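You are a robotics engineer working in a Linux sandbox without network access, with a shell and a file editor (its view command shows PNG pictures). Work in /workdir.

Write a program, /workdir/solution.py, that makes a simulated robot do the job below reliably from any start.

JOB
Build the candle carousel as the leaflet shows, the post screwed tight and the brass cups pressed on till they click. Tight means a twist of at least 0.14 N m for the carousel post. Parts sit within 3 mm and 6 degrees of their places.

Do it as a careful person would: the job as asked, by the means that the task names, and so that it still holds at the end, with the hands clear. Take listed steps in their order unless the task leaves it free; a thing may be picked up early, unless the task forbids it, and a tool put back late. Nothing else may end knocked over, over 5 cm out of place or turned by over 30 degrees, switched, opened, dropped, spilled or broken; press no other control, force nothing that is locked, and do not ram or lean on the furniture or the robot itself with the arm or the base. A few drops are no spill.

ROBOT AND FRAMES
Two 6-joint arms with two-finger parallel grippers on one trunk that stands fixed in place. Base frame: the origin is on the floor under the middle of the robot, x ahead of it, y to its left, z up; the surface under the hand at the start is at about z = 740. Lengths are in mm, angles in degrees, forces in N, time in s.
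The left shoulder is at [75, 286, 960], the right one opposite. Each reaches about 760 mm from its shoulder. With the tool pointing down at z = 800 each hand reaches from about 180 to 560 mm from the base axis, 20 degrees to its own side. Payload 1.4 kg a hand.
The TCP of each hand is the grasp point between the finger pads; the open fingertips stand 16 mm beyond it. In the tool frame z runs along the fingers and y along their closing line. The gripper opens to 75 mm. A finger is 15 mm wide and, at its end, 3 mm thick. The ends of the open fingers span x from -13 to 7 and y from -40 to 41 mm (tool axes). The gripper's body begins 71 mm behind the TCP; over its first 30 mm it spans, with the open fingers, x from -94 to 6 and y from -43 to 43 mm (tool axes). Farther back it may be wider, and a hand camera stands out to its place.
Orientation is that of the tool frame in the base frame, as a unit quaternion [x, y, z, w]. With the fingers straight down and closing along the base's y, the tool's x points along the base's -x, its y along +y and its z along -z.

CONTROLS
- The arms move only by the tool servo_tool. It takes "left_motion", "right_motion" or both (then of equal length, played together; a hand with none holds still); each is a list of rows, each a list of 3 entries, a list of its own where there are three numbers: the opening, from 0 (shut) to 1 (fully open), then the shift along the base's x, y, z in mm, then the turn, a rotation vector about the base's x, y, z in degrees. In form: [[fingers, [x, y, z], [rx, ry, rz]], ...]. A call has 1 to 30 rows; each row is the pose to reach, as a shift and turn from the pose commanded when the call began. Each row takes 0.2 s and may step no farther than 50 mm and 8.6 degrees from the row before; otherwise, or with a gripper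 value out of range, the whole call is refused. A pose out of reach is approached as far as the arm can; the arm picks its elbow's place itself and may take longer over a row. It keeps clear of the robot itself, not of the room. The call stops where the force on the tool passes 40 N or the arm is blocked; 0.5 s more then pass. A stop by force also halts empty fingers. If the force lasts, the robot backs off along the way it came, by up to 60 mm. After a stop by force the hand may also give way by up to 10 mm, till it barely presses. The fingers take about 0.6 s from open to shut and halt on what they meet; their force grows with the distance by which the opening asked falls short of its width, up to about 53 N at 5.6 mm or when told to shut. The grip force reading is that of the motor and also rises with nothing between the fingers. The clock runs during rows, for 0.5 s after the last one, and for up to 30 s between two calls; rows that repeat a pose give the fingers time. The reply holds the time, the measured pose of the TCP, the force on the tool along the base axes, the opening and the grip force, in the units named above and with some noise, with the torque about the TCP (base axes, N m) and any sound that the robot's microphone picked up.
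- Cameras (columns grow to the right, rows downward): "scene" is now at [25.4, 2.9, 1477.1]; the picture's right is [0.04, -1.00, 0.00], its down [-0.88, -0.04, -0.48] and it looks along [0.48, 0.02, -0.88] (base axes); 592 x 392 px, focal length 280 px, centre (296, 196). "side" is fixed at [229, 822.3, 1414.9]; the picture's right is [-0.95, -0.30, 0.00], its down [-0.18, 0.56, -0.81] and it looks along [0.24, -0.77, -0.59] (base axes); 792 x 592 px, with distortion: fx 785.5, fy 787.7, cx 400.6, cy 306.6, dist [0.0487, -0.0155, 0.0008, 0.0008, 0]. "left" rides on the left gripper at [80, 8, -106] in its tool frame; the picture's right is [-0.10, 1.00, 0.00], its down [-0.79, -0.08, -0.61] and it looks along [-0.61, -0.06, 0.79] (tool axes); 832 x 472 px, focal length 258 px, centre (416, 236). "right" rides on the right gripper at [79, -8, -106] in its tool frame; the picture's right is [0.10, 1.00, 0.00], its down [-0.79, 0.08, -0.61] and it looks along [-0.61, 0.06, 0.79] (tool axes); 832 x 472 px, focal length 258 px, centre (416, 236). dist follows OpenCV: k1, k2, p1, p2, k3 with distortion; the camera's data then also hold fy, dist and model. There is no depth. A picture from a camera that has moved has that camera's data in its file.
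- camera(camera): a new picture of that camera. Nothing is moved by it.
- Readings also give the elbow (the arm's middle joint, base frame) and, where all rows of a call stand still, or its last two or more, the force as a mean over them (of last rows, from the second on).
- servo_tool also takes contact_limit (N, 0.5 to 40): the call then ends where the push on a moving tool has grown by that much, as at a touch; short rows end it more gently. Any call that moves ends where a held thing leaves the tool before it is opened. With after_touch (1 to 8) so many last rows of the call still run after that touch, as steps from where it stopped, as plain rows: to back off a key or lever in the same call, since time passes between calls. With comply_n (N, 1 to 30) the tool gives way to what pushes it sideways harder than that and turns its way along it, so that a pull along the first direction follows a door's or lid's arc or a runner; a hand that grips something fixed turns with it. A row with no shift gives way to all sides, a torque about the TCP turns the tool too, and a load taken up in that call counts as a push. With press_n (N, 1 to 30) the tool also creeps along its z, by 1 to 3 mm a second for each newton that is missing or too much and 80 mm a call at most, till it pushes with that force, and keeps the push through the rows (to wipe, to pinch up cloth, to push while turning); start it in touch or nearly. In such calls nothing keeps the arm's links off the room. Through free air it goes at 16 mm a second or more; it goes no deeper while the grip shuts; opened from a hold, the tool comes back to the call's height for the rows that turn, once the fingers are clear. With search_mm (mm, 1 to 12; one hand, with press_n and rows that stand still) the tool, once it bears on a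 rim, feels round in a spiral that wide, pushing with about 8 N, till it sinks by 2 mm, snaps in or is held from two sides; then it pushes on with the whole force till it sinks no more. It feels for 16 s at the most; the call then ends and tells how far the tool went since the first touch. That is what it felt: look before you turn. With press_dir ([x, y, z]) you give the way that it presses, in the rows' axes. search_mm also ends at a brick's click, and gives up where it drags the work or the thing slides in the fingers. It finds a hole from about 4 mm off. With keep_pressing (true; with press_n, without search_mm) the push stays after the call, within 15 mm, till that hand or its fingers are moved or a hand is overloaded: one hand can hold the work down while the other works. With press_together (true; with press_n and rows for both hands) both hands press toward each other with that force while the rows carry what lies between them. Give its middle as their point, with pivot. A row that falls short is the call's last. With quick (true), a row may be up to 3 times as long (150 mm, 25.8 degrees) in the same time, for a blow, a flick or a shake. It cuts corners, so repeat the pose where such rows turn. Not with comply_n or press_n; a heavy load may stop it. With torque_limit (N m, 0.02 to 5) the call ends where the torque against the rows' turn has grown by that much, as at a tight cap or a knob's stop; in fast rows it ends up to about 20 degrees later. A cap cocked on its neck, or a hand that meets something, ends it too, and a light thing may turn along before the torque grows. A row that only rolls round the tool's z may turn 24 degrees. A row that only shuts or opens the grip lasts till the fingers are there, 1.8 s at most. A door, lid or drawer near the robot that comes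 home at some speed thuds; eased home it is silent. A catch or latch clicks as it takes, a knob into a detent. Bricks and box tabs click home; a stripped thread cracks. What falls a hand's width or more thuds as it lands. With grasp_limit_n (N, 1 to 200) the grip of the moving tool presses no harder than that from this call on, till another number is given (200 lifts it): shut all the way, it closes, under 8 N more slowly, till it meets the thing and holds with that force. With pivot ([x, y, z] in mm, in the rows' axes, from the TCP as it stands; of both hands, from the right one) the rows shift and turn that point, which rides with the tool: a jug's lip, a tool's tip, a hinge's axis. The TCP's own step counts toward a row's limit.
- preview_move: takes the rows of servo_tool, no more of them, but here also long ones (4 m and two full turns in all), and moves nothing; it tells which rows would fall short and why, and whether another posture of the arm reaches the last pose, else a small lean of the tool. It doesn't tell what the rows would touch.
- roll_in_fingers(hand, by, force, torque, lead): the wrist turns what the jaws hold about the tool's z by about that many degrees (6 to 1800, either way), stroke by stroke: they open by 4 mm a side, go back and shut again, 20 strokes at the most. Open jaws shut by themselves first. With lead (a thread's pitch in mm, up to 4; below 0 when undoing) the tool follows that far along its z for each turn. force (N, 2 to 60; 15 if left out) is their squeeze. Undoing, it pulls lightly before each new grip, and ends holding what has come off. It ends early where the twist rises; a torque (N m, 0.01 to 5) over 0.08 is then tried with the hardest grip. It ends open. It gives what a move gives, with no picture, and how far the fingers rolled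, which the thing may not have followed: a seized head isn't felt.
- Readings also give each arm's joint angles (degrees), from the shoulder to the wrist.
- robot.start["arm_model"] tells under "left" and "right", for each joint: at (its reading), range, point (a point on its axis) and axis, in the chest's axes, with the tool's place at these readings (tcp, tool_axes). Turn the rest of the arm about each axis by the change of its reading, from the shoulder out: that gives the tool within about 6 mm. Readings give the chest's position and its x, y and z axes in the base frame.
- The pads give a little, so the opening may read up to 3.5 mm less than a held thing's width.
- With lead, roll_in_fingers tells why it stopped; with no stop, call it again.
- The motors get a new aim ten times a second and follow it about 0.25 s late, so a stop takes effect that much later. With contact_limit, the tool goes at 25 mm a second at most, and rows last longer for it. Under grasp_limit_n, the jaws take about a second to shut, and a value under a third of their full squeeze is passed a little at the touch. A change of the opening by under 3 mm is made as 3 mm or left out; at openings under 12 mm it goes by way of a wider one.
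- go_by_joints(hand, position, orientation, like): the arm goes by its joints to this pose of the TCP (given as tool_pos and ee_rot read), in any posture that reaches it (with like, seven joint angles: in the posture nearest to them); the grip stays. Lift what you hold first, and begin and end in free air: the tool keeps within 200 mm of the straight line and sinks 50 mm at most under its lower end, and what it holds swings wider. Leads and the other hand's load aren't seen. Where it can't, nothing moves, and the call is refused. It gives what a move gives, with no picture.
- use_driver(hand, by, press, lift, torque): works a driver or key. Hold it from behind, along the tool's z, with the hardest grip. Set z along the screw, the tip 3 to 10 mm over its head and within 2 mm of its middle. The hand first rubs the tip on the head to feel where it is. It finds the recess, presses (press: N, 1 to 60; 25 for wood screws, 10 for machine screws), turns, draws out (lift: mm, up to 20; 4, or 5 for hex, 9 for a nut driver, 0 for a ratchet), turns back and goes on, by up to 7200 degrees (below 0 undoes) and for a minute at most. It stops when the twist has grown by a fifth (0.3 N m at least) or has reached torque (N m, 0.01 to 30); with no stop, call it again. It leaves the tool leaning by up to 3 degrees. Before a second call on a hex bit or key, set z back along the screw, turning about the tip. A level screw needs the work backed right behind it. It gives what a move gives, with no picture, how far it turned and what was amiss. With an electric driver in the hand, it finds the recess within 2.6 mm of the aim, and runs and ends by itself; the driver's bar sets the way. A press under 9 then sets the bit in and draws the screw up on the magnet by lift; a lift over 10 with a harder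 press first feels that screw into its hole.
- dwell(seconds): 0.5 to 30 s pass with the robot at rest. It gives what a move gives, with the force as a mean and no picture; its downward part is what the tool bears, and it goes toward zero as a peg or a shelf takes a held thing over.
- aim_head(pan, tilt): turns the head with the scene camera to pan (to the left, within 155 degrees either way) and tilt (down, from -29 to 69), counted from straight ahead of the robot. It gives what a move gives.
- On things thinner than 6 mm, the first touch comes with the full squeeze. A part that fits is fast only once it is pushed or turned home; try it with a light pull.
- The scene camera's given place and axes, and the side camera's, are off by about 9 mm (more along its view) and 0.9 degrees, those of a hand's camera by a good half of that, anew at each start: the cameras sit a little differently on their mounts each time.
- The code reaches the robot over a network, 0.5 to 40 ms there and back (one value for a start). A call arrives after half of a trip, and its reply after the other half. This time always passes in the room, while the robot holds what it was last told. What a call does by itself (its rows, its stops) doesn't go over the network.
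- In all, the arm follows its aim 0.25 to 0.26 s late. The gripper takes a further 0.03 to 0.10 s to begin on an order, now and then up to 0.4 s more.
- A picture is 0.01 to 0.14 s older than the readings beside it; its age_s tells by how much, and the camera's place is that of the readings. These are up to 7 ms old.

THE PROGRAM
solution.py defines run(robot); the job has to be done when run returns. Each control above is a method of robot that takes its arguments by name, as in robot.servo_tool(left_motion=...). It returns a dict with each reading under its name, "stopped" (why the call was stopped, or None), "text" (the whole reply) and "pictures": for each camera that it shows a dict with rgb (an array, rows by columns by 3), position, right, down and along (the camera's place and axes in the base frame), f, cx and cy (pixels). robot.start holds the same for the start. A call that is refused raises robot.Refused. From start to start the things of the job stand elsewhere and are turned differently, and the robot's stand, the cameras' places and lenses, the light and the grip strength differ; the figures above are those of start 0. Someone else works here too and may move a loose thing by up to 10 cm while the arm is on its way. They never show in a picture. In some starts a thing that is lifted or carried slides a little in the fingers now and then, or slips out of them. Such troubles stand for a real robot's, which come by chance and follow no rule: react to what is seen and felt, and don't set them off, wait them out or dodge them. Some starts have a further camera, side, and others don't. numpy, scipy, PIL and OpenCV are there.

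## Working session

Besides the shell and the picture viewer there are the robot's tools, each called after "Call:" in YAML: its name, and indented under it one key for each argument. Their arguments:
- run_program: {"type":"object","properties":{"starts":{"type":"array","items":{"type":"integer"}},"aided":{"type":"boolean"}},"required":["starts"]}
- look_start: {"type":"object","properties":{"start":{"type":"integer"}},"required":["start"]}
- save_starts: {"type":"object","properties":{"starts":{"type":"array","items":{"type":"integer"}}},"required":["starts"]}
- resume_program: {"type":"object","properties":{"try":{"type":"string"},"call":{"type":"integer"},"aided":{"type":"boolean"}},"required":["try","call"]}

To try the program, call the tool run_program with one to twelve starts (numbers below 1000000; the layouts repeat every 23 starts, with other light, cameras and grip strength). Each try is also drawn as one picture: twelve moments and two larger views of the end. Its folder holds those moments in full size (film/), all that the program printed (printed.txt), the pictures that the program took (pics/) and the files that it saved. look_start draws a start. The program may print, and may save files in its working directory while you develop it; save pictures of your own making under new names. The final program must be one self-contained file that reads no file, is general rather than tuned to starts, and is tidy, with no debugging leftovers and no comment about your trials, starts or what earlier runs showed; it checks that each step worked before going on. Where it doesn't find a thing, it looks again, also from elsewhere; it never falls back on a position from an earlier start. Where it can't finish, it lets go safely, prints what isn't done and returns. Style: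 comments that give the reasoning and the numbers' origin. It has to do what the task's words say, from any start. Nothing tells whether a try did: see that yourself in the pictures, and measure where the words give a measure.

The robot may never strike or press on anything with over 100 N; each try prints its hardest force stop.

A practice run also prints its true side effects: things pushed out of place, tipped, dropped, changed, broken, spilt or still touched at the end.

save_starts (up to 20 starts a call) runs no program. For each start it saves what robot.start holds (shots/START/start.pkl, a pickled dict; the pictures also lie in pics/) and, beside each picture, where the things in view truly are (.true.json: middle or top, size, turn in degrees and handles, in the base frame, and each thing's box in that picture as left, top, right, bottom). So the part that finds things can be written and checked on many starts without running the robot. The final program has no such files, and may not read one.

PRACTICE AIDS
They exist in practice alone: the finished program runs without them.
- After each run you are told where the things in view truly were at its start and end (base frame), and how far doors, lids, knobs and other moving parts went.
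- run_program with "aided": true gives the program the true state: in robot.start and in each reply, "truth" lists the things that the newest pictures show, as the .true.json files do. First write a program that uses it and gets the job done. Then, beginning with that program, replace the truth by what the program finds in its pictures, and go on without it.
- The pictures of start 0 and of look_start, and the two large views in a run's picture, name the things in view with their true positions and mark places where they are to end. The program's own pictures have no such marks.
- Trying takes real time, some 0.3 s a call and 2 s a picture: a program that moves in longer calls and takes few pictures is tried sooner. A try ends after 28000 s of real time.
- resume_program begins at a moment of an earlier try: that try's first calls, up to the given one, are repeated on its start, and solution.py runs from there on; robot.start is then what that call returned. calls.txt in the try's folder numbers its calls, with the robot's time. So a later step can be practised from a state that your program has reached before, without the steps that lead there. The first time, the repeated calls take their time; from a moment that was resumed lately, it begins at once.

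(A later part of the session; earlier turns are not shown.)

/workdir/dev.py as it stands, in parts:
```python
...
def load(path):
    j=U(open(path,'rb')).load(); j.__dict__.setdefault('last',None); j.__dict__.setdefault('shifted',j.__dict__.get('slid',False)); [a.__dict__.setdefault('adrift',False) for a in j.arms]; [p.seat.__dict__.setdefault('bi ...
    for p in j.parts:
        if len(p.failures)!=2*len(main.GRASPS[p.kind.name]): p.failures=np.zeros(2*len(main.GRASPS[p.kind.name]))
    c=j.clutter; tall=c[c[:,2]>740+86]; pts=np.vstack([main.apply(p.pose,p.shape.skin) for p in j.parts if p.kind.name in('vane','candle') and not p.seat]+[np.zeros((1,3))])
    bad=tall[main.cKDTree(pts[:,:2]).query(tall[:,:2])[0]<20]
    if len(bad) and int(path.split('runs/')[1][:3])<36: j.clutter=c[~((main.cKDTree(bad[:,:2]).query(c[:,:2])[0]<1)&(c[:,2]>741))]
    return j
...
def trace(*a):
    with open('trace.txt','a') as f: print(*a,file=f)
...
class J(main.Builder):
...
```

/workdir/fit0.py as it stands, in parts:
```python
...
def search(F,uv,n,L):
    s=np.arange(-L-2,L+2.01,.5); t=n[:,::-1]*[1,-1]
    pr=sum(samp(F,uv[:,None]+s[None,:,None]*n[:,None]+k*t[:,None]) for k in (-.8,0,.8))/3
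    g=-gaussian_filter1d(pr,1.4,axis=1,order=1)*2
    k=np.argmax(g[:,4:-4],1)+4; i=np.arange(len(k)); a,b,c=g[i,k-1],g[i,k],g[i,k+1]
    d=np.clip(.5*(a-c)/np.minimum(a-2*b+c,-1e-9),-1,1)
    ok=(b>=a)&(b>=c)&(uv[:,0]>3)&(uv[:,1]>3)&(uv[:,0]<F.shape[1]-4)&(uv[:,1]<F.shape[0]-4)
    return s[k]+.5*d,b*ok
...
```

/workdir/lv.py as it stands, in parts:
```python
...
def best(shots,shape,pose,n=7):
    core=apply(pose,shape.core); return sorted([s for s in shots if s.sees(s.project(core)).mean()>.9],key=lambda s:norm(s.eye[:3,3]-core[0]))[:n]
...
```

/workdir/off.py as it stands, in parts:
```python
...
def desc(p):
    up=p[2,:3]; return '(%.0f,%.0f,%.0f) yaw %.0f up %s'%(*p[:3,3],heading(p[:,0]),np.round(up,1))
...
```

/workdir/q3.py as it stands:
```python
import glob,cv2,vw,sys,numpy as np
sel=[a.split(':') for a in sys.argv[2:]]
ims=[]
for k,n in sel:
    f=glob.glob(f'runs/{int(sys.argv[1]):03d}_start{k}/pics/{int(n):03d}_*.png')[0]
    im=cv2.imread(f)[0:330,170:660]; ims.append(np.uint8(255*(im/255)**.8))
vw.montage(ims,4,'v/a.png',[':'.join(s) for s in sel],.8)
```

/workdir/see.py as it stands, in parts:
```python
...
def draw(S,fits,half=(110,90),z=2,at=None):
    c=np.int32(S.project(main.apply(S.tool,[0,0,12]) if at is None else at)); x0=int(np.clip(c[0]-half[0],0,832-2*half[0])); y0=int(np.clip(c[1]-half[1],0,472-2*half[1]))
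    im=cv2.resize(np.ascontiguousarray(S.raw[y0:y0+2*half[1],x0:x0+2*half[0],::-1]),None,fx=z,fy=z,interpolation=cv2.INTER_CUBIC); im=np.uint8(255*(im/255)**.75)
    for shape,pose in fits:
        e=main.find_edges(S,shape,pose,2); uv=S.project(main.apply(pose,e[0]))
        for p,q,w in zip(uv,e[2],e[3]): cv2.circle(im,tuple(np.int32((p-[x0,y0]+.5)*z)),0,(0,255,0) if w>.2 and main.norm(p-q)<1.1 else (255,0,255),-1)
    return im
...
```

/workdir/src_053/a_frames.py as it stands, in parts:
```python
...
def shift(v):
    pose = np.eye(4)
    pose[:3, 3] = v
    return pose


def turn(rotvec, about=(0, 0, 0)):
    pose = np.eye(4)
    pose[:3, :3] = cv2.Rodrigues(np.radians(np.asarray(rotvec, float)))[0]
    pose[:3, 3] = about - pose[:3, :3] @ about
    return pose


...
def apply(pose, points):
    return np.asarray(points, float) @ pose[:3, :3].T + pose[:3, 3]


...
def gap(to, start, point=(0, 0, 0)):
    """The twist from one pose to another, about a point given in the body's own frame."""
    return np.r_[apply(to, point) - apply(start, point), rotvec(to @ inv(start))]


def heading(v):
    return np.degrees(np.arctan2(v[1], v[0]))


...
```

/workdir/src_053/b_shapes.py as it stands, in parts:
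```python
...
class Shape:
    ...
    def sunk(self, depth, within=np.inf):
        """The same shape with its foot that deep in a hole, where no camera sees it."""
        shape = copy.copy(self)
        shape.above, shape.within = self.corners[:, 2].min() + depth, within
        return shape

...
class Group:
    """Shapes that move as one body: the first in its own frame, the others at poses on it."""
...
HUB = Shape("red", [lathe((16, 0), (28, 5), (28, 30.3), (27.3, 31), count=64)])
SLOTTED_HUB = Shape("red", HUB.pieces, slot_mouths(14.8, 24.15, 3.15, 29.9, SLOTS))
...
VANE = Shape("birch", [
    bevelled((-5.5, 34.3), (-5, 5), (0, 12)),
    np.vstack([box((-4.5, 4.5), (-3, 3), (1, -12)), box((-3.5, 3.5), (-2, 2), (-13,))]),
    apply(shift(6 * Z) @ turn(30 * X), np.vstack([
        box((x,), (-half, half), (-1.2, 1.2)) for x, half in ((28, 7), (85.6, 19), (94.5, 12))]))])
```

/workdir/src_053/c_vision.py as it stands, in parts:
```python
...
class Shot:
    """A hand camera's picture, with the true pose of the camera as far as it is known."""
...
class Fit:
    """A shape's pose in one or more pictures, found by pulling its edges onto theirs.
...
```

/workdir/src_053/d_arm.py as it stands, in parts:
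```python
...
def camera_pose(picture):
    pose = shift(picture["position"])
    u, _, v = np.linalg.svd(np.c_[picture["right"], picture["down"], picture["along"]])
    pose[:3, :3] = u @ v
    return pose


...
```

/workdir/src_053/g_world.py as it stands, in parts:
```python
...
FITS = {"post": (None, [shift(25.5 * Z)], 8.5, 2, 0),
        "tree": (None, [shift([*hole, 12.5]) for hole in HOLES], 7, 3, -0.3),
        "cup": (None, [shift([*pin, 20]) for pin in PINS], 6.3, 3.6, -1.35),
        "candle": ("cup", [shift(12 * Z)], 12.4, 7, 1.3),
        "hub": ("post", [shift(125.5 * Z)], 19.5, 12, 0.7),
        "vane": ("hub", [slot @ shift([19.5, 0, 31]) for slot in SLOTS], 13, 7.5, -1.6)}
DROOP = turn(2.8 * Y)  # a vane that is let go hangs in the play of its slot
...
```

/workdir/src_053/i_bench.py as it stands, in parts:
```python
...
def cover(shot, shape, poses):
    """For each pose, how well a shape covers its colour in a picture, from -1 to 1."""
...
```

View /workdir/runs/055_start101/film.png

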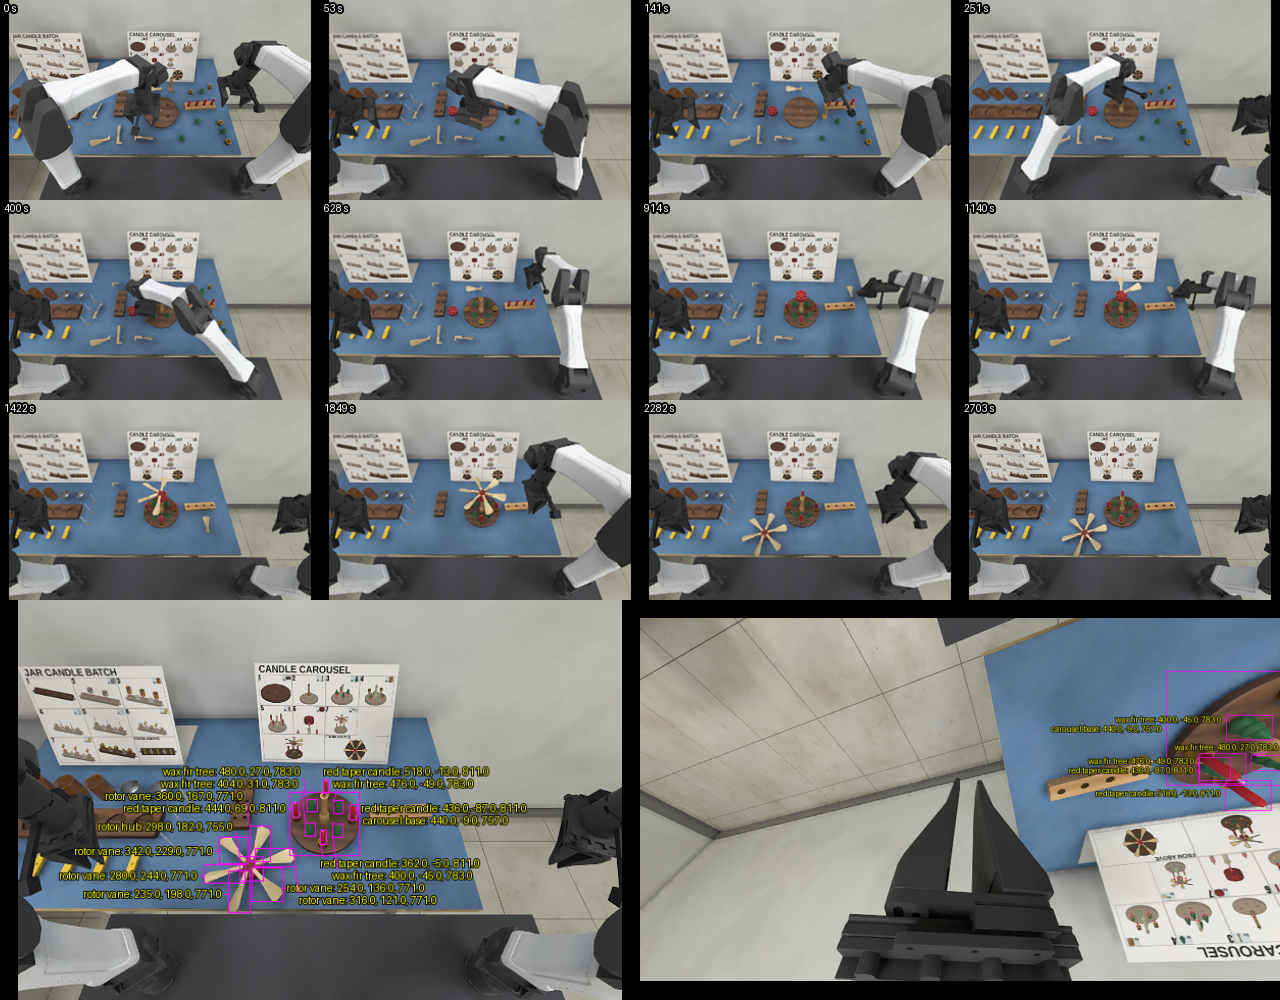

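```bash
cd /workdir && python - <<'E'
import glob,json,os
num=lambda f:int(os.path.basename(f).split('_')[0])
F=sorted(glob.glob('runs/055_start101/pics/*.json'),key=num)
print(' '.join('%d%s:%d,%d,%d'%(num(f),os.path.basename(f).split('_')[1][0],*p) for f in F if 880<=num(f)<=1165 for p in [json.load(open(f))['position']]))
E
sed -n '965p;1000p;1020p;1050p;1080p;1127p;1140p' runs/055_start101/calls.txt
```

```text
886l:411,87,1035 888l:410,88,1012 890l:411,89,1003 892l:409,90,1002 894l:410,90,1002 896l:410,89,1002 898l:410,90,1000 900l:409,89,999 902l:409,89,1001 904l:408,89,1002 908l:409,91,1020 910l:409,88,1015 912l:408,88,997 917l:410,87,1030 919l:404,79,1052 921l:405,76,1017 925l:343,28,1043 928l:619,422,899 931l:632,416,852 938l:634,414,855 940l:235,-117,864 948r:236,-113,901 951r:246,-112,840 956r:225,-355,842 965l:205,-169,915 968l:206,-180,849 974l:432,81,1039 976l:437,83,1022 978l:438,82,1014 980l:438,83,1013 982l:438,83,1013 984l:438,82,1012 986l:437,83,1010 988l:436,82,1008 993l:439,82,1047 997l:185,398,1100 999l:187,185,1105 1001l:261,100,1094 1003l:370,157,1080 1005l:394,346,1080 1007l:412,488,1094 1009l:315,49,1095 1012r:189,-398,1105 1014r:188,-185,1105 1016r:262,-102,1093 1018r:372,-157,1080 1020r:396,-345,1077 1023r:413,-488,1093 1025r:318,-49,1094 1028l:426,138,1062 1030l:426,137,1027 1035l:288,-13,1063 1038r:401,-164,1083 1042r:204,-360,1103 1044r:203,-146,1104 1046r:268,-72,1088 1048r:370,-128,1069 1050r:408,-308,1069 1052r:429,-450,1094 1054r:336,-8,1095 1057l:196,358,1098 1060l:202,147,1104 1062l:270,73,1088 1064l:370,127,1069 1066l:404,308,1078 1068l:428,450,1093 1070l:334,7,1095 1072l:286,4,1068 1074l:286,3,1031 1079l:418,135,1060 1082r:388,-92,1065 1085r:372,-76,1006 1089r:367,-68,1011 1095r:233,-426,1102 1098r:233,-211,1102 1100r:301,-130,1087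 1102r:410,-185,1062 1104r:414,-370,1067 1106r:462,-516,1084 1108r:364,-74,1092 1111l:226,423,1097 1113l:227,213,1097 1115l:301,129,1087 1117l:405,185,1075 1119l:412,370,1066 1121l:456,514,1098 1123l:364,73,1092 1125l:368,61,1025 1127l:367,61,995 1132l:349,-72,1021 1134l:373,37,1103 1137l:445,87,1053 1140l:444,86,994 1148l:231,273,845 1155l:275,285,897 1158l:284,251,858 1162l:154,383,1102 1164l:155,172,1109
965 1670.3 s camera
1000 1759.0 s servo_tool
1020 1818.9 s servo_tool
1050 1873.2 s servo_tool
1080 1955.8 s servo_tool
1127 2043.1 s servo_tool
1140 2061.7 s camera
```

```bash
cd /workdir && python q3.py 55 101:974 101:982 101:988 101:993 101:1028 101:1030 101:1035 101:1038 101:1072 101:1074 101:1082 101:1085 101:1089 101:1125 101:1127 101:1137 101:1140 101:1148 101:1155 101:1158
```

```text
(no output)
```

View /workdir/v/a.png

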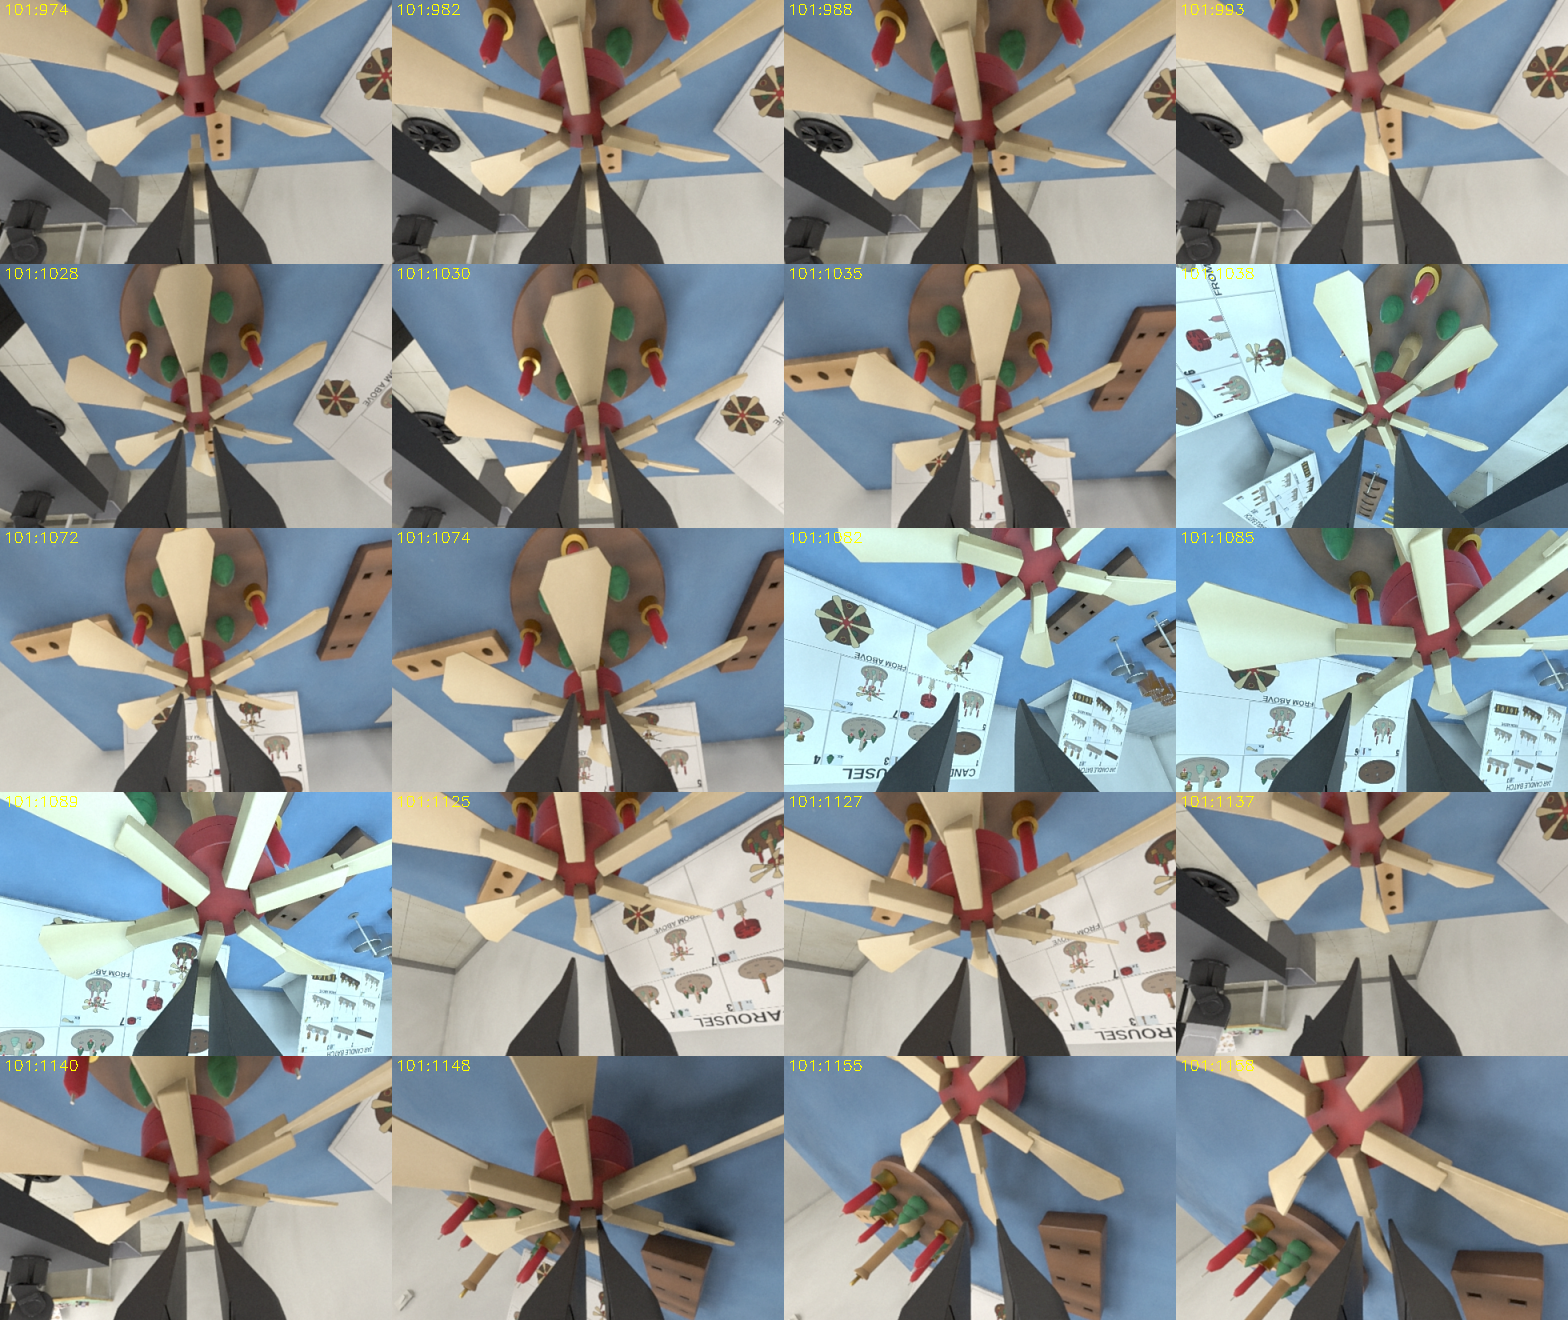

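```bash
cd /workdir && grep -H "LOOSE" runs/0{3[6-9],4*,5*}_start*/trace.txt | sed -E 's/^runs\/([^\/]*)\/trace.txt:([0-9]+ [a-z]+ [lr] [0-9]+).*(chk.*)$/\1 \2 \3/' | cut -c1-150; echo; python - <<'E'
import glob,re,numpy as np
R={}
for f in glob.glob('/workdir/runs/0[45]*_start*/trace.txt'):
    if int(f.split('runs/')[1][:3])<44: continue
    for l in open(f):
        m=re.search(r'^\d+ (\w+) .*chk \[(.*?)\] ([\d.]+)',l)
        if m: R.setdefault(m[1],[]).append([*map(float,m[2].split()),float(m[3])])
for k,v in R.items():
    v=np.array(v); print(k,len(v),'dz',np.percentile(v[:,0],[0,1,50,99,100]).round(1),'tilt',np.percentile(np.hypot(v[:,1],v[:,2]),[50,99,100]).round(1),'share',np.percentile(v[:,3],[0,1,5,50]).round(2))
E
cat src/g_world.py | sed -n 1,110p
```

```text
040_start34 1065 candle r 5 chk [0. 0. 0.] 0.00 LOOSE TROUBLE a candle is not in its seat
042_start35 2102 vane l 2 chk [-0.8 -0.2  0.1] 0.01 LOOSE TROUBLE a vane is not in its seat
042_start35 2337 vane l 2 chk [-0.6 -0.2 -0.7] 0.12 LOOSE TROUBLE a vane is not in its seat

post 38 dz [-0.4 -0.4 -0.1  0.3  0.3] tilt [0.2 0.3 0.3] share [0.93 0.93 0.93 0.96]
tree 152 dz [-3.5 -3.   0.1  1.3  1.5] tilt [0.5 2.3 2.5] share [0.7  0.77 0.84 0.92]
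cup 145 dz [-0.7 -0.3  0.8  1.9  2.3] tilt [0.8 1.8 2.1] share [0.61 0.69 0.81 0.91]
candle 140 dz [-0.8 -0.7 -0.2  0.3  0.7] tilt [0.2 0.6 0.8] share [0.8  0.82 0.86 0.91]
hub 35 dz [-0.3 -0.3 -0.1  0.2  0.2] tilt [0.2 1.  1. ] share [0.85 0.85 0.87 0.91]
vane 212 dz [-0.4 -0.4  0.8  2.1  2.4] tilt [0.8 1.8 3. ] share [0.53 0.57 0.72 0.95]


# ---------------------------------------------------------------------------------------------
# What stands on the table, and how much room it leaves
# ---------------------------------------------------------------------------------------------

def map_clutter(shots, known):
    """Points on everything that is neither table nor part, and the cells of bare table.

    A cube is empty if pictures show bare table behind it, and nothing floats. Pixels that show
    known parts say nothing either way.
    """
    sums = np.zeros((len(LEVELS), *GRID, 4), np.float32)
    for shot in shots:
        seen = (1 - shot.hidden) * (sum(shot.mask(shape, pose, 4) for shape, pose in known) == 0)
        wood = np.maximum(shot.colour("brown"), shot.colour("beech"))
        layers = np.dstack([seen, shot.colour("table") * seen, wood * seen,
                            shot.colour("metal") * seen]).astype(np.float32)
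        for k, level in enumerate(LEVELS):
            sums[k] += shot.flat(layers, TABLE + level, CORNER, GRID, CELL)
    seen, table, wood, metal = np.moveaxis(sums, -1, 0)
    solid = table < 0.3 + 0.1 * seen
    top = np.zeros(GRID, np.uint8)
    bare = ndimage.binary_opening(~solid[0], np.ones((5, 5)))
    cv2.fillConvexPoly(top, cv2.convexHull(np.argwhere(bare)[:, ::-1].astype(np.int32)), 1)
    top = ndimage.binary_erosion(top, iterations=3, border_value=1)
    solid[0] = ndimage.binary_opening(solid[0] & top & (seen[0] > 0.9), np.ones((2, 2)))
    cells = np.argwhere(solid[0])
    feet = np.c_[CORNER + CELL * cells, np.full(len(cells), TABLE + 3)]
    apart = np.full(GRID, np.inf)  # from the nearest known part
    apart[tuple(cells.T)] = np.min([shape.distance(apply(inv(pose), feet))
                                    for shape, pose in known], axis=0)
    solid[0] &= apart >= 3
    heights = np.cumprod(solid, axis=0).sum(0) * CELL + CELL * solid[0]
    blobs, count = ndimage.label(solid[0])
    for blob in (blobs == k + 1 for k in range(count)):
        if blob.sum() < 40 and metal[0][blob].sum() > 0.5 * seen[0][blob].sum():
            heights[blob] = 92  # the tab of a wick, which is too thin to be carved
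        elif blob.sum() < 40 and apart[blob].min() < 18:
            heights[blob] = 0  # a part's shadow
        elif blob.sum() < 1000 and wood[0][blob].sum() > 0.5 * seen[0][blob].sum():
            heights[blob] = np.minimum(heights[blob], 21)  # the racks are 20 mm high
        elif blob.sum() > 1000:
            # A leaflet hides the table behind it. It leans back by 25 to 30 degrees.
            slope = 2.2 * CELL * np.cumsum(blob, axis=0)
            heights[blob] = np.where(heights > LEVELS[-1] + CELL, np.minimum(slope, 230),
                                     np.minimum(heights, slope + 20))[blob]
    # A steel tin's wall mirrors the table, so only its grey mouth shows: 54 mm wide, 36 mm up.
    rim, disc = int(36 / CELL), np.hypot(*np.mgrid[-4:5, -4:5]) < 4.5
    tins = ndimage.binary_opening(solid[rim] & top & (metal[rim] > 0.25 * seen[rim] + 0.2), disc)
    blobs = ndimage.label(tins)[0]
    tins = ndimage.binary_dilation(tins & (np.bincount(blobs.ravel())[blobs] < 500), iterations=2)
    heights[tins] = np.maximum(heights[tins], 42)
    columns = heights[..., None] > np.arange(0, 240, CELL)
    shell = np.argwhere(columns & ~ndimage.binary_erosion(columns, border_value=1))
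    return shell * CELL + [*CORNER, TABLE], top & ~solid[0] & ~tins


def ball_grid(xs, ys, zs, radius):
    return np.c_[box(xs, ys, zs), np.full(len(xs) * len(ys) * len(zs), float(radius))]


def finger_balls(width):
    """Balls (x, y, z, radius) that fill the fingers, in the tool frame."""
    rows = [(14.4, 5, -2.6, 3, 1.6), (10, 4, -7, 3, 2.2), (4, 3.5, -12, 3, 2.8),
            (-3, 3, -16, 3, 3.4), (-12, 2.5, -21, 4, 4.4), (-24, 0, -24, 3, 7),
            (-40, -3, -33, 3, 10)]
    return np.vstack([ball_grid(np.linspace(near, far, count), [s * (width / 2 + r)], [z], r)
                      for z, near, far, count, r in rows for s in (-1, 1)])


def hand_balls(width):
    """The same for the rest of the hand: sliders, body, motor, wrist and camera."""
    slider = width / 2 + 17
    return np.vstack([
        ball_grid([-58, -40, -22, -3], [-slider, -slider / 3, slider / 3, slider], [-64], 11),
        ball_grid(np.linspace(-81, -7, 5), np.linspace(-36, 36, 5), [-86], 16),
        [[-44, 0, -118, 34], [-74, 0, -108, 24], [*WRIST, 48]],
        [[88, 0, -114, 24], [50, 0, -122, 24], [12, 0, -122, 24]]])


# The corners of the gripper's body, which are lowest when the hand leans back. In such postures
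# they meet the table up to 12 mm sooner than the calibration tells.
KEEL = ball_grid([-94], [-43, 43], [-71], 10)
# Balls on the forearm and on the link after it, whose motor stands out by 100 mm.
FOREARM = ball_grid([65, 125, 185, 245], [0], [58], 48)
KNUCKLE = np.r_[ball_grid([35], [0], [10], 48), ball_grid([60, 86], [-12, 12], [48, 78], 29)]


# For each kind: what bears it, its homes there, the height above its home at which it meets
# the rim, the height below which it is surely in, and how much farther from the camera it seems
# to be in the fingers than it is. The post's home is where its thread takes.
FITS = {"post": (None, [shift(25.5 * Z)], 8.5, 2, 0),
        "tree": (None, [shift([*hole, 12.5]) for hole in HOLES], 7, 3, -0.3),
        "cup": (None, [shift([*pin, 20]) for pin in PINS], 6.3, 3.6, -1.35),
        "candle": ("cup", [shift(12 * Z)], 12.4, 7, 1.3),
        "hub": ("post", [shift(125.5 * Z)], 19.5, 12, 0.7),
        "vane": ("hub", [slot @ shift([19.5, 0, 31]) for slot in SLOTS], 13, 7.5, -1.6)}
DROOP = turn(2.8 * Y)  # a vane that is let go hangs in the play of its slot


class Seat:
    """A place for a part: `home` is its pose on the part that bears it, or else on the base."""

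    def __init__(self, bench, name, bearer, number):
        self.bench, self.bearer, self.number = bench, bearer, number
        _, homes, self.depth, self.inside, self.bias = FITS[name]
        self.home, self.spins = homes[number], name == "vane"
        self.hides = {"tree": 7.5, "candle": 12.4, "vane": 13}.get(name, -1)
```

```bash
cd /workdir && cat src/c_vision.py
```

```text
# ---------------------------------------------------------------------------------------------
# Pictures
# ---------------------------------------------------------------------------------------------

TABLE_RGB = np.float32([95, 122, 150])  # every picture is balanced so that the table has this


def sample(image, uv):
    uv = np.asarray(uv, np.float32)
    return cv2.remap(image, uv[..., 0], uv[..., 1], cv2.INTER_LINEAR,
                     borderMode=cv2.BORDER_REPLICATE)


class Shot:
    """A hand camera's picture, with the true pose of the camera as far as it is known."""

    def __init__(self, picture, eye):
        self.raw, self.eye = picture["rgb"], eye
        self.f = picture["f"]
        self.centre = np.array([picture["cx"], picture["cy"]]) - 0.5
        self.hidden = np.zeros(self.raw.shape[:2], np.uint8)  # 1 where the gripper is
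        self.maps = {}

    @cached_property
    def gain(self):
        some = self.raw[::4, ::4].reshape(-1, 3).astype(np.float32)
        blue = some[(some[:, 2] > 1.35 * some[:, 0]) & (some[:, 2] > 1.1 * some[:, 1])
                    & (some[:, 2] > 80)]
        return TABLE_RGB / np.median(blue, axis=0) if len(blue) > 300 else np.float32(1)

    def logs(self):
        """log(R/G), log(G/B), which shade hardly changes, and the log of the brightness."""
        r, g, b = cv2.split(np.log(cv2.GaussianBlur(self.raw * self.gain, (0, 0), 0.6) + 4))
        return r - g, g - b, np.maximum(np.maximum(r, g), b) - np.float32(np.log(154))

    def colour(self, name, uv=None):
        """How well each pixel, or each of the points uv, has a material's colour: 0 to 1."""
        if name not in self.maps:  # kept as bytes, since a survey holds two dozen pictures
            self.maps[name] = np.uint8(255 * COLOURS[name](*self.logs()) + 0.5)
        return (self.maps[name] if uv is None else sample(self.maps[name], uv)) / np.float32(255)

    def project(self, points):
        p = (np.asarray(points, float) - self.eye[:3, 3]) @ self.eye[:3, :3]
        return p[..., :2] / np.maximum(p[..., 2:], 1.0) * self.f + self.centre

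    def sees(self, uv):
        rows, columns = self.hidden.shape
        inside = (uv > 3).all(-1) & (uv[..., 0] < columns - 4) & (uv[..., 1] < rows - 4)
        return inside & (sample(self.hidden, uv[None])[0] == 0)

    def flat(self, image, height, origin, size, cell):
        """The picture laid onto a level plane; the result's rows run along x."""
        grid = np.array([[0, cell, origin[0]], [cell, 0, origin[1]], [0, 0, height], [0, 0, 1]])
        lens = np.array([[self.f, 0, self.centre[0]], [0, self.f, self.centre[1]], [0, 0, 1]])
        to_picture = lens @ inv(self.eye)[:3] @ grid
        flat = cv2.warpPerspective(np.asarray(image, np.float32), to_picture, (size[1], size[0]),
                                   flags=cv2.INTER_LINEAR | cv2.WARP_INVERSE_MAP)
        depth = (to_picture[2, 0] * np.arange(size[1]) + to_picture[2, 2]
                 + to_picture[2, 1] * np.arange(size[0])[:, None])
        flat[depth < 20] = 0
        return flat

    def hulls(self, shape, pose):
        return [cv2.convexHull(self.project(apply(pose, piece)).astype(np.float32))[:, 0]
                for piece in shape.pieces]

    def mask(self, shape, pose, grow=0):
        mask = np.zeros(self.hidden.shape, np.uint8)
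        for hull in self.hulls(shape, pose):
            cv2.fillConvexPoly(mask, np.int32(np.clip(hull, -3000, 3000) * 8), 1, shift=3)
        return cv2.dilate(mask, np.ones((2 * grow + 1,) * 2, np.uint8)) if grow else mask


def hue(u, v):
    return np.degrees(np.arctan2(u, v))


# u = log(R/G), v = log(G/B), w = log brightness, as Shot.logs gives them. Typical (u, v), read
# off balanced pictures: table (-.25, -.21), base (.37, .28), post (.27, .40), vane (.11, .30),
# brass (.2, 1), red (1, 0), tree (-.6, .4), fingers and paper (0, 0).
COLOURS = {
    "table": lambda u, v, w: ramp(-u - v, 0.1, 0.3) * ramp(-v, 0.0, 0.1),
    "green": lambda u, v, w: ramp(np.minimum(-u, v + 0.1), 0.08, 0.25),
    "red": lambda u, v, w: ramp(u - 1.2 * np.maximum(v, 0), 0.28, 0.5),
    "brown": lambda u, v, w: (ramp(u + v, 0.1, 0.35) * ramp(hue(u, v), 36, 44)
                              * ramp(hue(u, v), 85, 72)),
    "beech": lambda u, v, w: (ramp(u + v, 0.3, 0.48) * ramp(hue(u, v), 45, 39)
                              * ramp(hue(u, v), 20, 27) * ramp(v, 0.85, 0.65)),
    "birch": lambda u, v, w: (ramp(u + v, 0.12, 0.24) * ramp(hue(u, v), 38, 30)
                              * ramp(hue(u, v), -10, 5) * ramp(v, 0.7, 0.55)),
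    "brass": lambda u, v, w: ramp(v - 0.8 * np.abs(u) + 0.18 * ramp(w, -0.5, -0.7), 0.25, 0.45),
    "dark": lambda u, v, w: ramp(w, -0.35, -0.7) * ramp(np.hypot(u, v), 0.26, 0.14),
    "metal": lambda u, v, w: ramp(w, -0.7, -0.35) * ramp(np.hypot(u, v), 0.26, 0.14),
    "shade": lambda u, v, w: ramp(w, 0.5, -3.0),
    # When edges are sought, some other colours count half: a tree is nearly black in the hand's
    # shadow, and the hub's glow reddens a vane.
    "green edge": lambda u, v, w: np.maximum(COLOURS["green"](u, v, w), ramp(w, -1.0, -1.7) / 2),
    "birch edge": lambda u, v, w: (COLOURS["birch"](u, v, w) + ramp(u + v, 0.12, 0.24)
                                   * ramp(hue(u, v), 68, 58) * ramp(hue(u, v), -10, 5)) / 2,
}
SHADE_CONTRAST = 5.6  # makes a hole of half the brightness count as a full change of colour


def silhouette(shot, shape, pose, spacing=2.5):
    """Points on the outline of a union of convex pieces, and its outward normals there."""
    rings = []
    for piece in shape.pieces:
        uv = shot.project(apply(pose, piece))
        order = cv2.convexHull(uv.astype(np.float32), returnPoints=False)[:, 0]
        corners = uv[order]
        sides = np.roll(corners, -1, axis=0) - corners
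        rings.append((piece[order], corners, unit(sides[:, ::-1] * [1, -1]), norm(sides)))
    points, normals = [], []
    for own, (piece, corners, outward, lengths) in enumerate(rings):
        ends = np.r_[0, np.cumsum(lengths)]
        along = np.arange(0.3, ends[-1], max(spacing, ends[-1] / 200))
        k = np.searchsorted(ends, along) - 1
        share = ((along - ends[k]) / lengths[k])[:, None]
        on = piece[k] * (1 - share) + np.roll(piece, -1, axis=0)[k] * share
        beside = shot.project(apply(pose, on)) + 0.8 * outward[k]
        free = np.ones(len(k), bool)
        for other, (_, corners2, outward2, _) in enumerate(rings):
            if other != own:
                free &= (beside @ outward2.T - (corners2 * outward2).sum(1)).max(1) > 0
        points.append(on[free])
        normals.append(outward[k][free])
    return np.vstack(points), np.vstack(normals)


def mouth_edges(shot, shape, pose):
    """Points round the mouths of holes that face the camera, with normals out of the hole."""
    points, outward = shape.mouths
    world = apply(pose, points)
    facing = unit(shot.eye[:3, 3] - world) @ pose[:3, 2] > 0.25
    along = shot.project(apply(pose, points + 0.1 * np.cross(Z, outward))) - shot.project(world)
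    return points[facing], unit(along[:, ::-1] * [-1, 1])[facing]


def seek(shot, uv, normals, colour, reach):
    """Along each normal, the place where a colour ends: offsets in pixels, and weights.

    The colour map only picks the edge. Its exact place is where the picture itself changes
    fastest, which does not depend on thresholds.
    """
    steps = np.arange(-reach - 3, reach + 3.1, 0.5)
    lines = uv[:, None] + steps[:, None] * normals[:, None]
    beside = 0.8 * normals[:, None, ::-1] * [1, -1]
    strips = [lines - beside, lines, lines + beside]
    rgb = np.mean([sample(shot.raw, strip) for strip in strips], axis=0) * shot.gain
    amount = np.mean([shot.colour(colour, strip) for strip in strips], axis=0)
    amount *= SHADE_CONTRAST if colour == "shade" else 1
    change = norm(ndimage.gaussian_filter1d(rgb, 1.3, axis=1, order=1)) * 2
    fall = ndimage.correlate1d(amount, np.array([1, 1, 1, 1, .5, 0, -.5, -1, -1, -1, -1]) / 4.5,
                               axis=1)
    peak = (change >= np.roll(change, 1, 1)) & (change > np.roll(change, -1, 1))
    merit = (np.clip(fall, 0, 1) * change / (change + 12) * peak * (np.abs(steps) <= reach)
             * np.exp(-0.5 * (steps / reach) ** 2))
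    k, rows = np.clip(merit.argmax(1), 1, len(steps) - 2), np.arange(len(uv))
    before, at, after = change[rows, k - 1], change[rows, k], change[rows, k + 1]
    offset = steps[k] + 0.25 * (before - after) / np.minimum(before - 2 * at + after, -1e-6)
    weight = ramp(fall[rows, k], 0.1, 0.4) * ramp(at, 2.5, 10) * (merit[rows, k] > 0)
    return np.where(weight > 0, offset, 0), weight


def find_edges(shot, shape, pose, reach, covered=None):
    """A shape's edges in a picture: (points on the shape, normals, pixels found, weights)."""
    if isinstance(shape, Group):
        covered = np.zeros(shot.hidden.shape, np.uint8) if covered is None else covered.copy()
        found = []
        for member, at in sorted(shape.others, key=lambda other: norm(
                apply(pose @ other[1], other[0].middle) - shot.eye[:3, 3])):
            points, *rest = find_edges(shot, member, pose @ at, reach, covered)
            found.append((apply(at, points), *rest))
            covered |= shot.mask(member, pose @ at, 1)
        found.append(find_edges(shot, shape.first, pose, reach, covered))
        return [np.concatenate(column) for column in zip(*found)]
    edge = shape.colour + " edge"
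    sets = [(*silhouette(shot, shape, pose), edge if edge in COLOURS else shape.colour)]
    if shape.mouths is not None:
        sets.append((*mouth_edges(shot, shape, pose), "shade"))
    found = [(np.zeros((0, 3)), np.zeros((0, 2)), np.zeros((0, 2)), np.zeros(0))]
    for points, normals, colour in sets:
        if not len(points):
            continue
        uv = shot.project(apply(pose, points))
        seen = shot.sees(uv) & (points[:, 2] > shape.above) & (points[:, 0] < shape.within)
        if covered is not None:
            seen &= sample(covered, uv[None])[0] == 0
        if seen.any():
            offset, weight = seek(shot, uv[seen], normals[seen], colour, reach)
            found.append((points[seen], normals[seen],
                          uv[seen] + offset[:, None] * normals[seen], weight))
    return [np.concatenate(column) for column in zip(*found)]


def edge_equations(shot, pose, edges, about):
    """How far the edges miss (pixels), and how a twist of the shape about a point changes it."""
    points, normals, pixels, _ = edges
    world = apply(pose, points)
    p = (world - shot.eye[:3, 3]) @ shot.eye[:3, :3]
    slope = np.c_[normals, -(normals * p[:, :2]).sum(1) / p[:, 2]] * shot.f / p[:, 2:]
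    slope = slope @ shot.eye[:3, :3].T
    miss = ((shot.project(world) - pixels) * normals).sum(1)
    return miss, np.c_[slope, np.radians(np.cross(world - about, slope))]


EDGE_NOISE = 0.7  # pixels; twice the scatter of one point, since neighbours err alike


class Fit:
    """A shape's pose in one or more pictures, found by pulling its edges onto theirs.

    `spread` tells how far the pose may be from `prior` (one sigma: three shifts of the shape's
    middle and three turns, along `axes`). `share` is the part of the edges in view that lie
    where they should, which tells whether the thing is there at all.
    """

    def __init__(self, shots, shape, prior, spread, reaches=(8, 5, 3, 2, 2), start=None,
                 axes=np.eye(3), covered=None):
        stiffness = np.kron(np.eye(2), axes[:3, :3]) / np.asarray(spread, float)
        stiffness = stiffness @ stiffness.T
        covered = covered or [None] * len(shots)
        pose = prior if start is None else start
        for reach in reaches:
            self.edges = [find_edges(s, shape, pose, reach, c) for s, c in zip(shots, covered)]
            strength = np.concatenate([e[3] for e in self.edges])
            for width in (reach / 2, reach / 3, reach / 4):
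                about = apply(pose, shape.middle)
                miss, slope = map(np.concatenate, zip(*(
                    edge_equations(s, pose, e, about) for s, e in zip(shots, self.edges))))
                weight = strength / (1 + (miss / width) ** 2) ** 2 / EDGE_NOISE ** 2
                self.information = slope.T * weight @ slope
                step = np.linalg.solve(
                    self.information + stiffness,
                    stiffness @ gap(prior, pose, shape.middle) - slope.T @ (weight * miss))
                pose = twist(step, about) @ pose
        self.pose = pose
        self.count = len(miss)
        self.share = ((np.abs(miss) < 1.1) & (strength > 0.2)).sum() / max(len(miss), 20)
        self.doubt = np.sqrt(np.diag(inv(self.information + stiffness)))


def best_turn(shots, shape, pose, period):
    """The pose turned about its own axis so that its holes lie on the darkest places."""
    points, outward = shape.mouths

    def darkness(turned):
        total = 0.0
        for shot in shots:
            inner, outer = (shot.project(apply(turned, points + k * outward)) for k in (-2.5, 3))
            contrast = np.diff(shot.colour("shade", np.array([outer, inner])), axis=0)[0]
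            seen = shot.sees(inner) & shot.sees(outer)
            total += np.clip(SHADE_CONTRAST * contrast, -1, 1) @ seen
        return total

    return max((pose @ turn(a * Z) for a in np.arange(-period / 2, period / 2, 2)), key=darkness)
```

```bash
cd /workdir && export OMP_NUM_THREADS=1 OPENBLAS_NUM_THREADS=1 && sed -n 110,190p src/g_world.py; cat > q4.py <<'E'
from off import *
import json,see,vw
def raw(run,k,n):
    f=glob.glob(f'runs/{run:03d}_start{k}/pics/{n:03d}_*.json')[0]; J=json.load(open(f)); J['rgb']=np.ascontiguousarray(cv2.imread(f[:-5]+'.png')[...,::-1])
    return Shot(J,camera_pose(J))
if __name__=='__main__':
  S=raw(55,101,993)
  homes=[h@DROOP for h in FITS['vane'][1]]
  G=Group(SLOTTED_HUB,[(VANE.sunk(13,27),h) for h in homes]); G2=Group(SLOTTED_HUB,[(VANE.sunk(13),h) for h in homes])
  P=np.array([shift([440+x,-9+y,885.5+z])@turn(a*Z) for x in range(-24,25,6) for y in range(-24,25,6) for z in (-8,0,8) for a in range(0,60,5)])
  m=cover(S,HUB,P)*3+sum(cover(S,VANE,P@h) for h in homes); best=[]
  for k in np.argsort(-m)[:6]:
    f=Fit([S],G2,P[k],[8,8,8,4,4,6],(12,8,5,3,2,2)); best.append((f.share,f.pose))
  sh,hub=max(best,key=lambda b:b[0]); print(sh,desc(hub))
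  hub=Fit([S],G,hub,[2,2,1.5,2,2,5],(5,3,2)).pose
  for h in homes:
    f=Fit([S],VANE.sunk(13),hub@h,[0.5,0.5,4,2,2,2],(6,4,3,2)); g=Fit([S],VANE.sunk(13,27),hub@h,[0.5,0.5,4,2,2,2],(6,4,3,2))
    print('%.0f'%heading((hub@h)[:,0]),gap(f.pose,hub@h),'%.2f/%d'%(f.share,f.count),'| bar',gap(g.pose,hub@h),'%.2f/%d'%(g.share,g.count))
  S.tool=np.eye(4)
  cv2.imwrite('v/a.png',see.draw(S,[(VANE.sunk(13),hub@h) for h in homes]+[(HUB,hub)],(120,90),5,apply(hub,[0,0,30])))
E
python q4.py
```

```text
    @property
    def pose(self):
        return self.bench.on(self.bearer) @ self.home


class Part:
    """A thing on the table. Once it is built in, it has a `seat`, and `home` is its pose on
    what bears it. `held` is its pose in the tool frame while it is carried."""

    def __init__(self, kind, pose):
        self.kind, self.shape, self.pose = kind, kind.shape, pose
        self.seat = self.home = self.held = self.gripped = self.hung = self.choice = None
        self.failures = np.zeros(2 * len(GRASPS[kind.name]))  # by arm and grasp

    @property
    def in_rack(self):
        return self.kind.in_rack(self.pose)

    @property
    def showing(self):
        """Its shape without what is hidden in its seat or rack."""
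        return self.shape.sunk(self.seat.hides) if self.seat else self.kind.showing(self.pose)


def from_platform(points):
    beyond = np.abs(points - [0, 0, PLATFORM[1] - 30]) - [PLATFORM[0], 430, 30]
    return norm(np.maximum(beyond, 0))


class Room:
    """Tells how far an arm keeps from everything, as things stand now."""

    AMPLE = 18.0  # more clearance than this isn't worth telling apart

    def __init__(self, clutter, base, parts, rotor=False):
        """With `rotor`, all the space under the finished rotor counts as taken."""
        self.base = base[:3, 3]
        self.drum = (116, 197) if rotor else (100, 20)  # radius and height
        self.tree = cKDTree(np.vstack([clutter, [self.base]]
                                      + [apply(part.pose, part.shape.skin) for part in parts]),
                            balanced_tree=False)

    def from_things(self, points, reach):
        """Distances from everything but the table itself."""
        base = np.stack([norm(points[..., :2] - self.base[:2]), points[..., 2] - TABLE],
                        axis=-1) - self.drum
        return np.minimum.reduce([self.tree.query(points, distance_upper_bound=reach)[0],
                                  from_platform(points), norm(np.maximum(base, 0))])

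    def around(self, poses, balls, rise=0.0):
        """For each pose, the clearance of balls that ride on it, after lifting them by `rise`."""
        points = ride(poses, balls)
        points[..., 2] += rise
        room = np.minimum(points[..., 2] - TABLE - balls[:, 3], self.AMPLE).min(-1)
        for radius in np.unique(balls[:, 3]):
            room = np.minimum(room, self.from_things(points[..., balls[:, 3] == radius, :],
                                                     radius + self.AMPLE).min(-1) - radius)
        return room

    def behind_fingers(self, arm, postures, width):
        """For each posture, the clearance of the arm and of the hand without its fingers."""
        links = arm.links(postures)
        return np.min([self.around(links[..., 6, :, :], hand_balls(width)),
                       self.around(links[..., 2, :, :], FOREARM),
                       self.around(links[..., 3, :, :], KNUCKLE),
                       (ride(links[..., 6, :, :], KEEL)[..., 2] - KEEL[:, 3]).min(-1) - TABLE],
                      axis=0)

    def clearance(self, arm, postures, width, load=None, tips_rise=0.0):
        """The same with the fingers. `load` is points on a held part, in the tool frame."""
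        tools, balls = arm.tool(postures), finger_balls(width)
        rooms = [self.behind_fingers(arm, postures, width),
                 self.around(tools, balls, tips_rise * ramp(balls[:, 2], -20, 0))]
        if load is not None:
            rooms.append(self.around(tools, np.c_[load, np.full(len(load), 2.0)]))
        return np.min(rooms, axis=0)
0.8438356164383561 (437,-21,893) yaw 34 up [-0.  -0.1  1. ]
34 [ 0.7 -0.4 -0.9  0.3 -0.4  0.7] 0.98/121 | bar [ 0.7 -0.3 -0.7  0.3  0.4  0.6] 0.98/63
94 [ 0.1  0.  -1.1  0.2 -1.3 -0. ] 0.90/82 | bar [ 0.1  0.  -1.1  0.2 -1.3 -0. ] 0.90/81
155 [-0.2  0.2  0.1  0.5 -0.5  0.3] 0.90/171 | bar [-0.2  0.2  0.2 -0.1 -0.6  0.2] 0.98/61
-145 [-0.4  0.1  0.4 -1.3 -0.1  0.1] 0.97/93 | bar [-0.3  0.4  0.5 -0.4 -0.4  0.6] 0.97/39
-86 [ 0.1 -0.   3.4  0.5 -0.6 -0.4] 0.50/78 | bar [ 0.2 -0.   3.6  0.5 -0.8 -0.3] 0.65/31
-26 [ 0.3  0.3  0.5 -1.2  0.6 -0.4] 0.99/115 | bar [ 0.4  0.6  0.7 -0.   0.5 -0.8] 0.98/42
```

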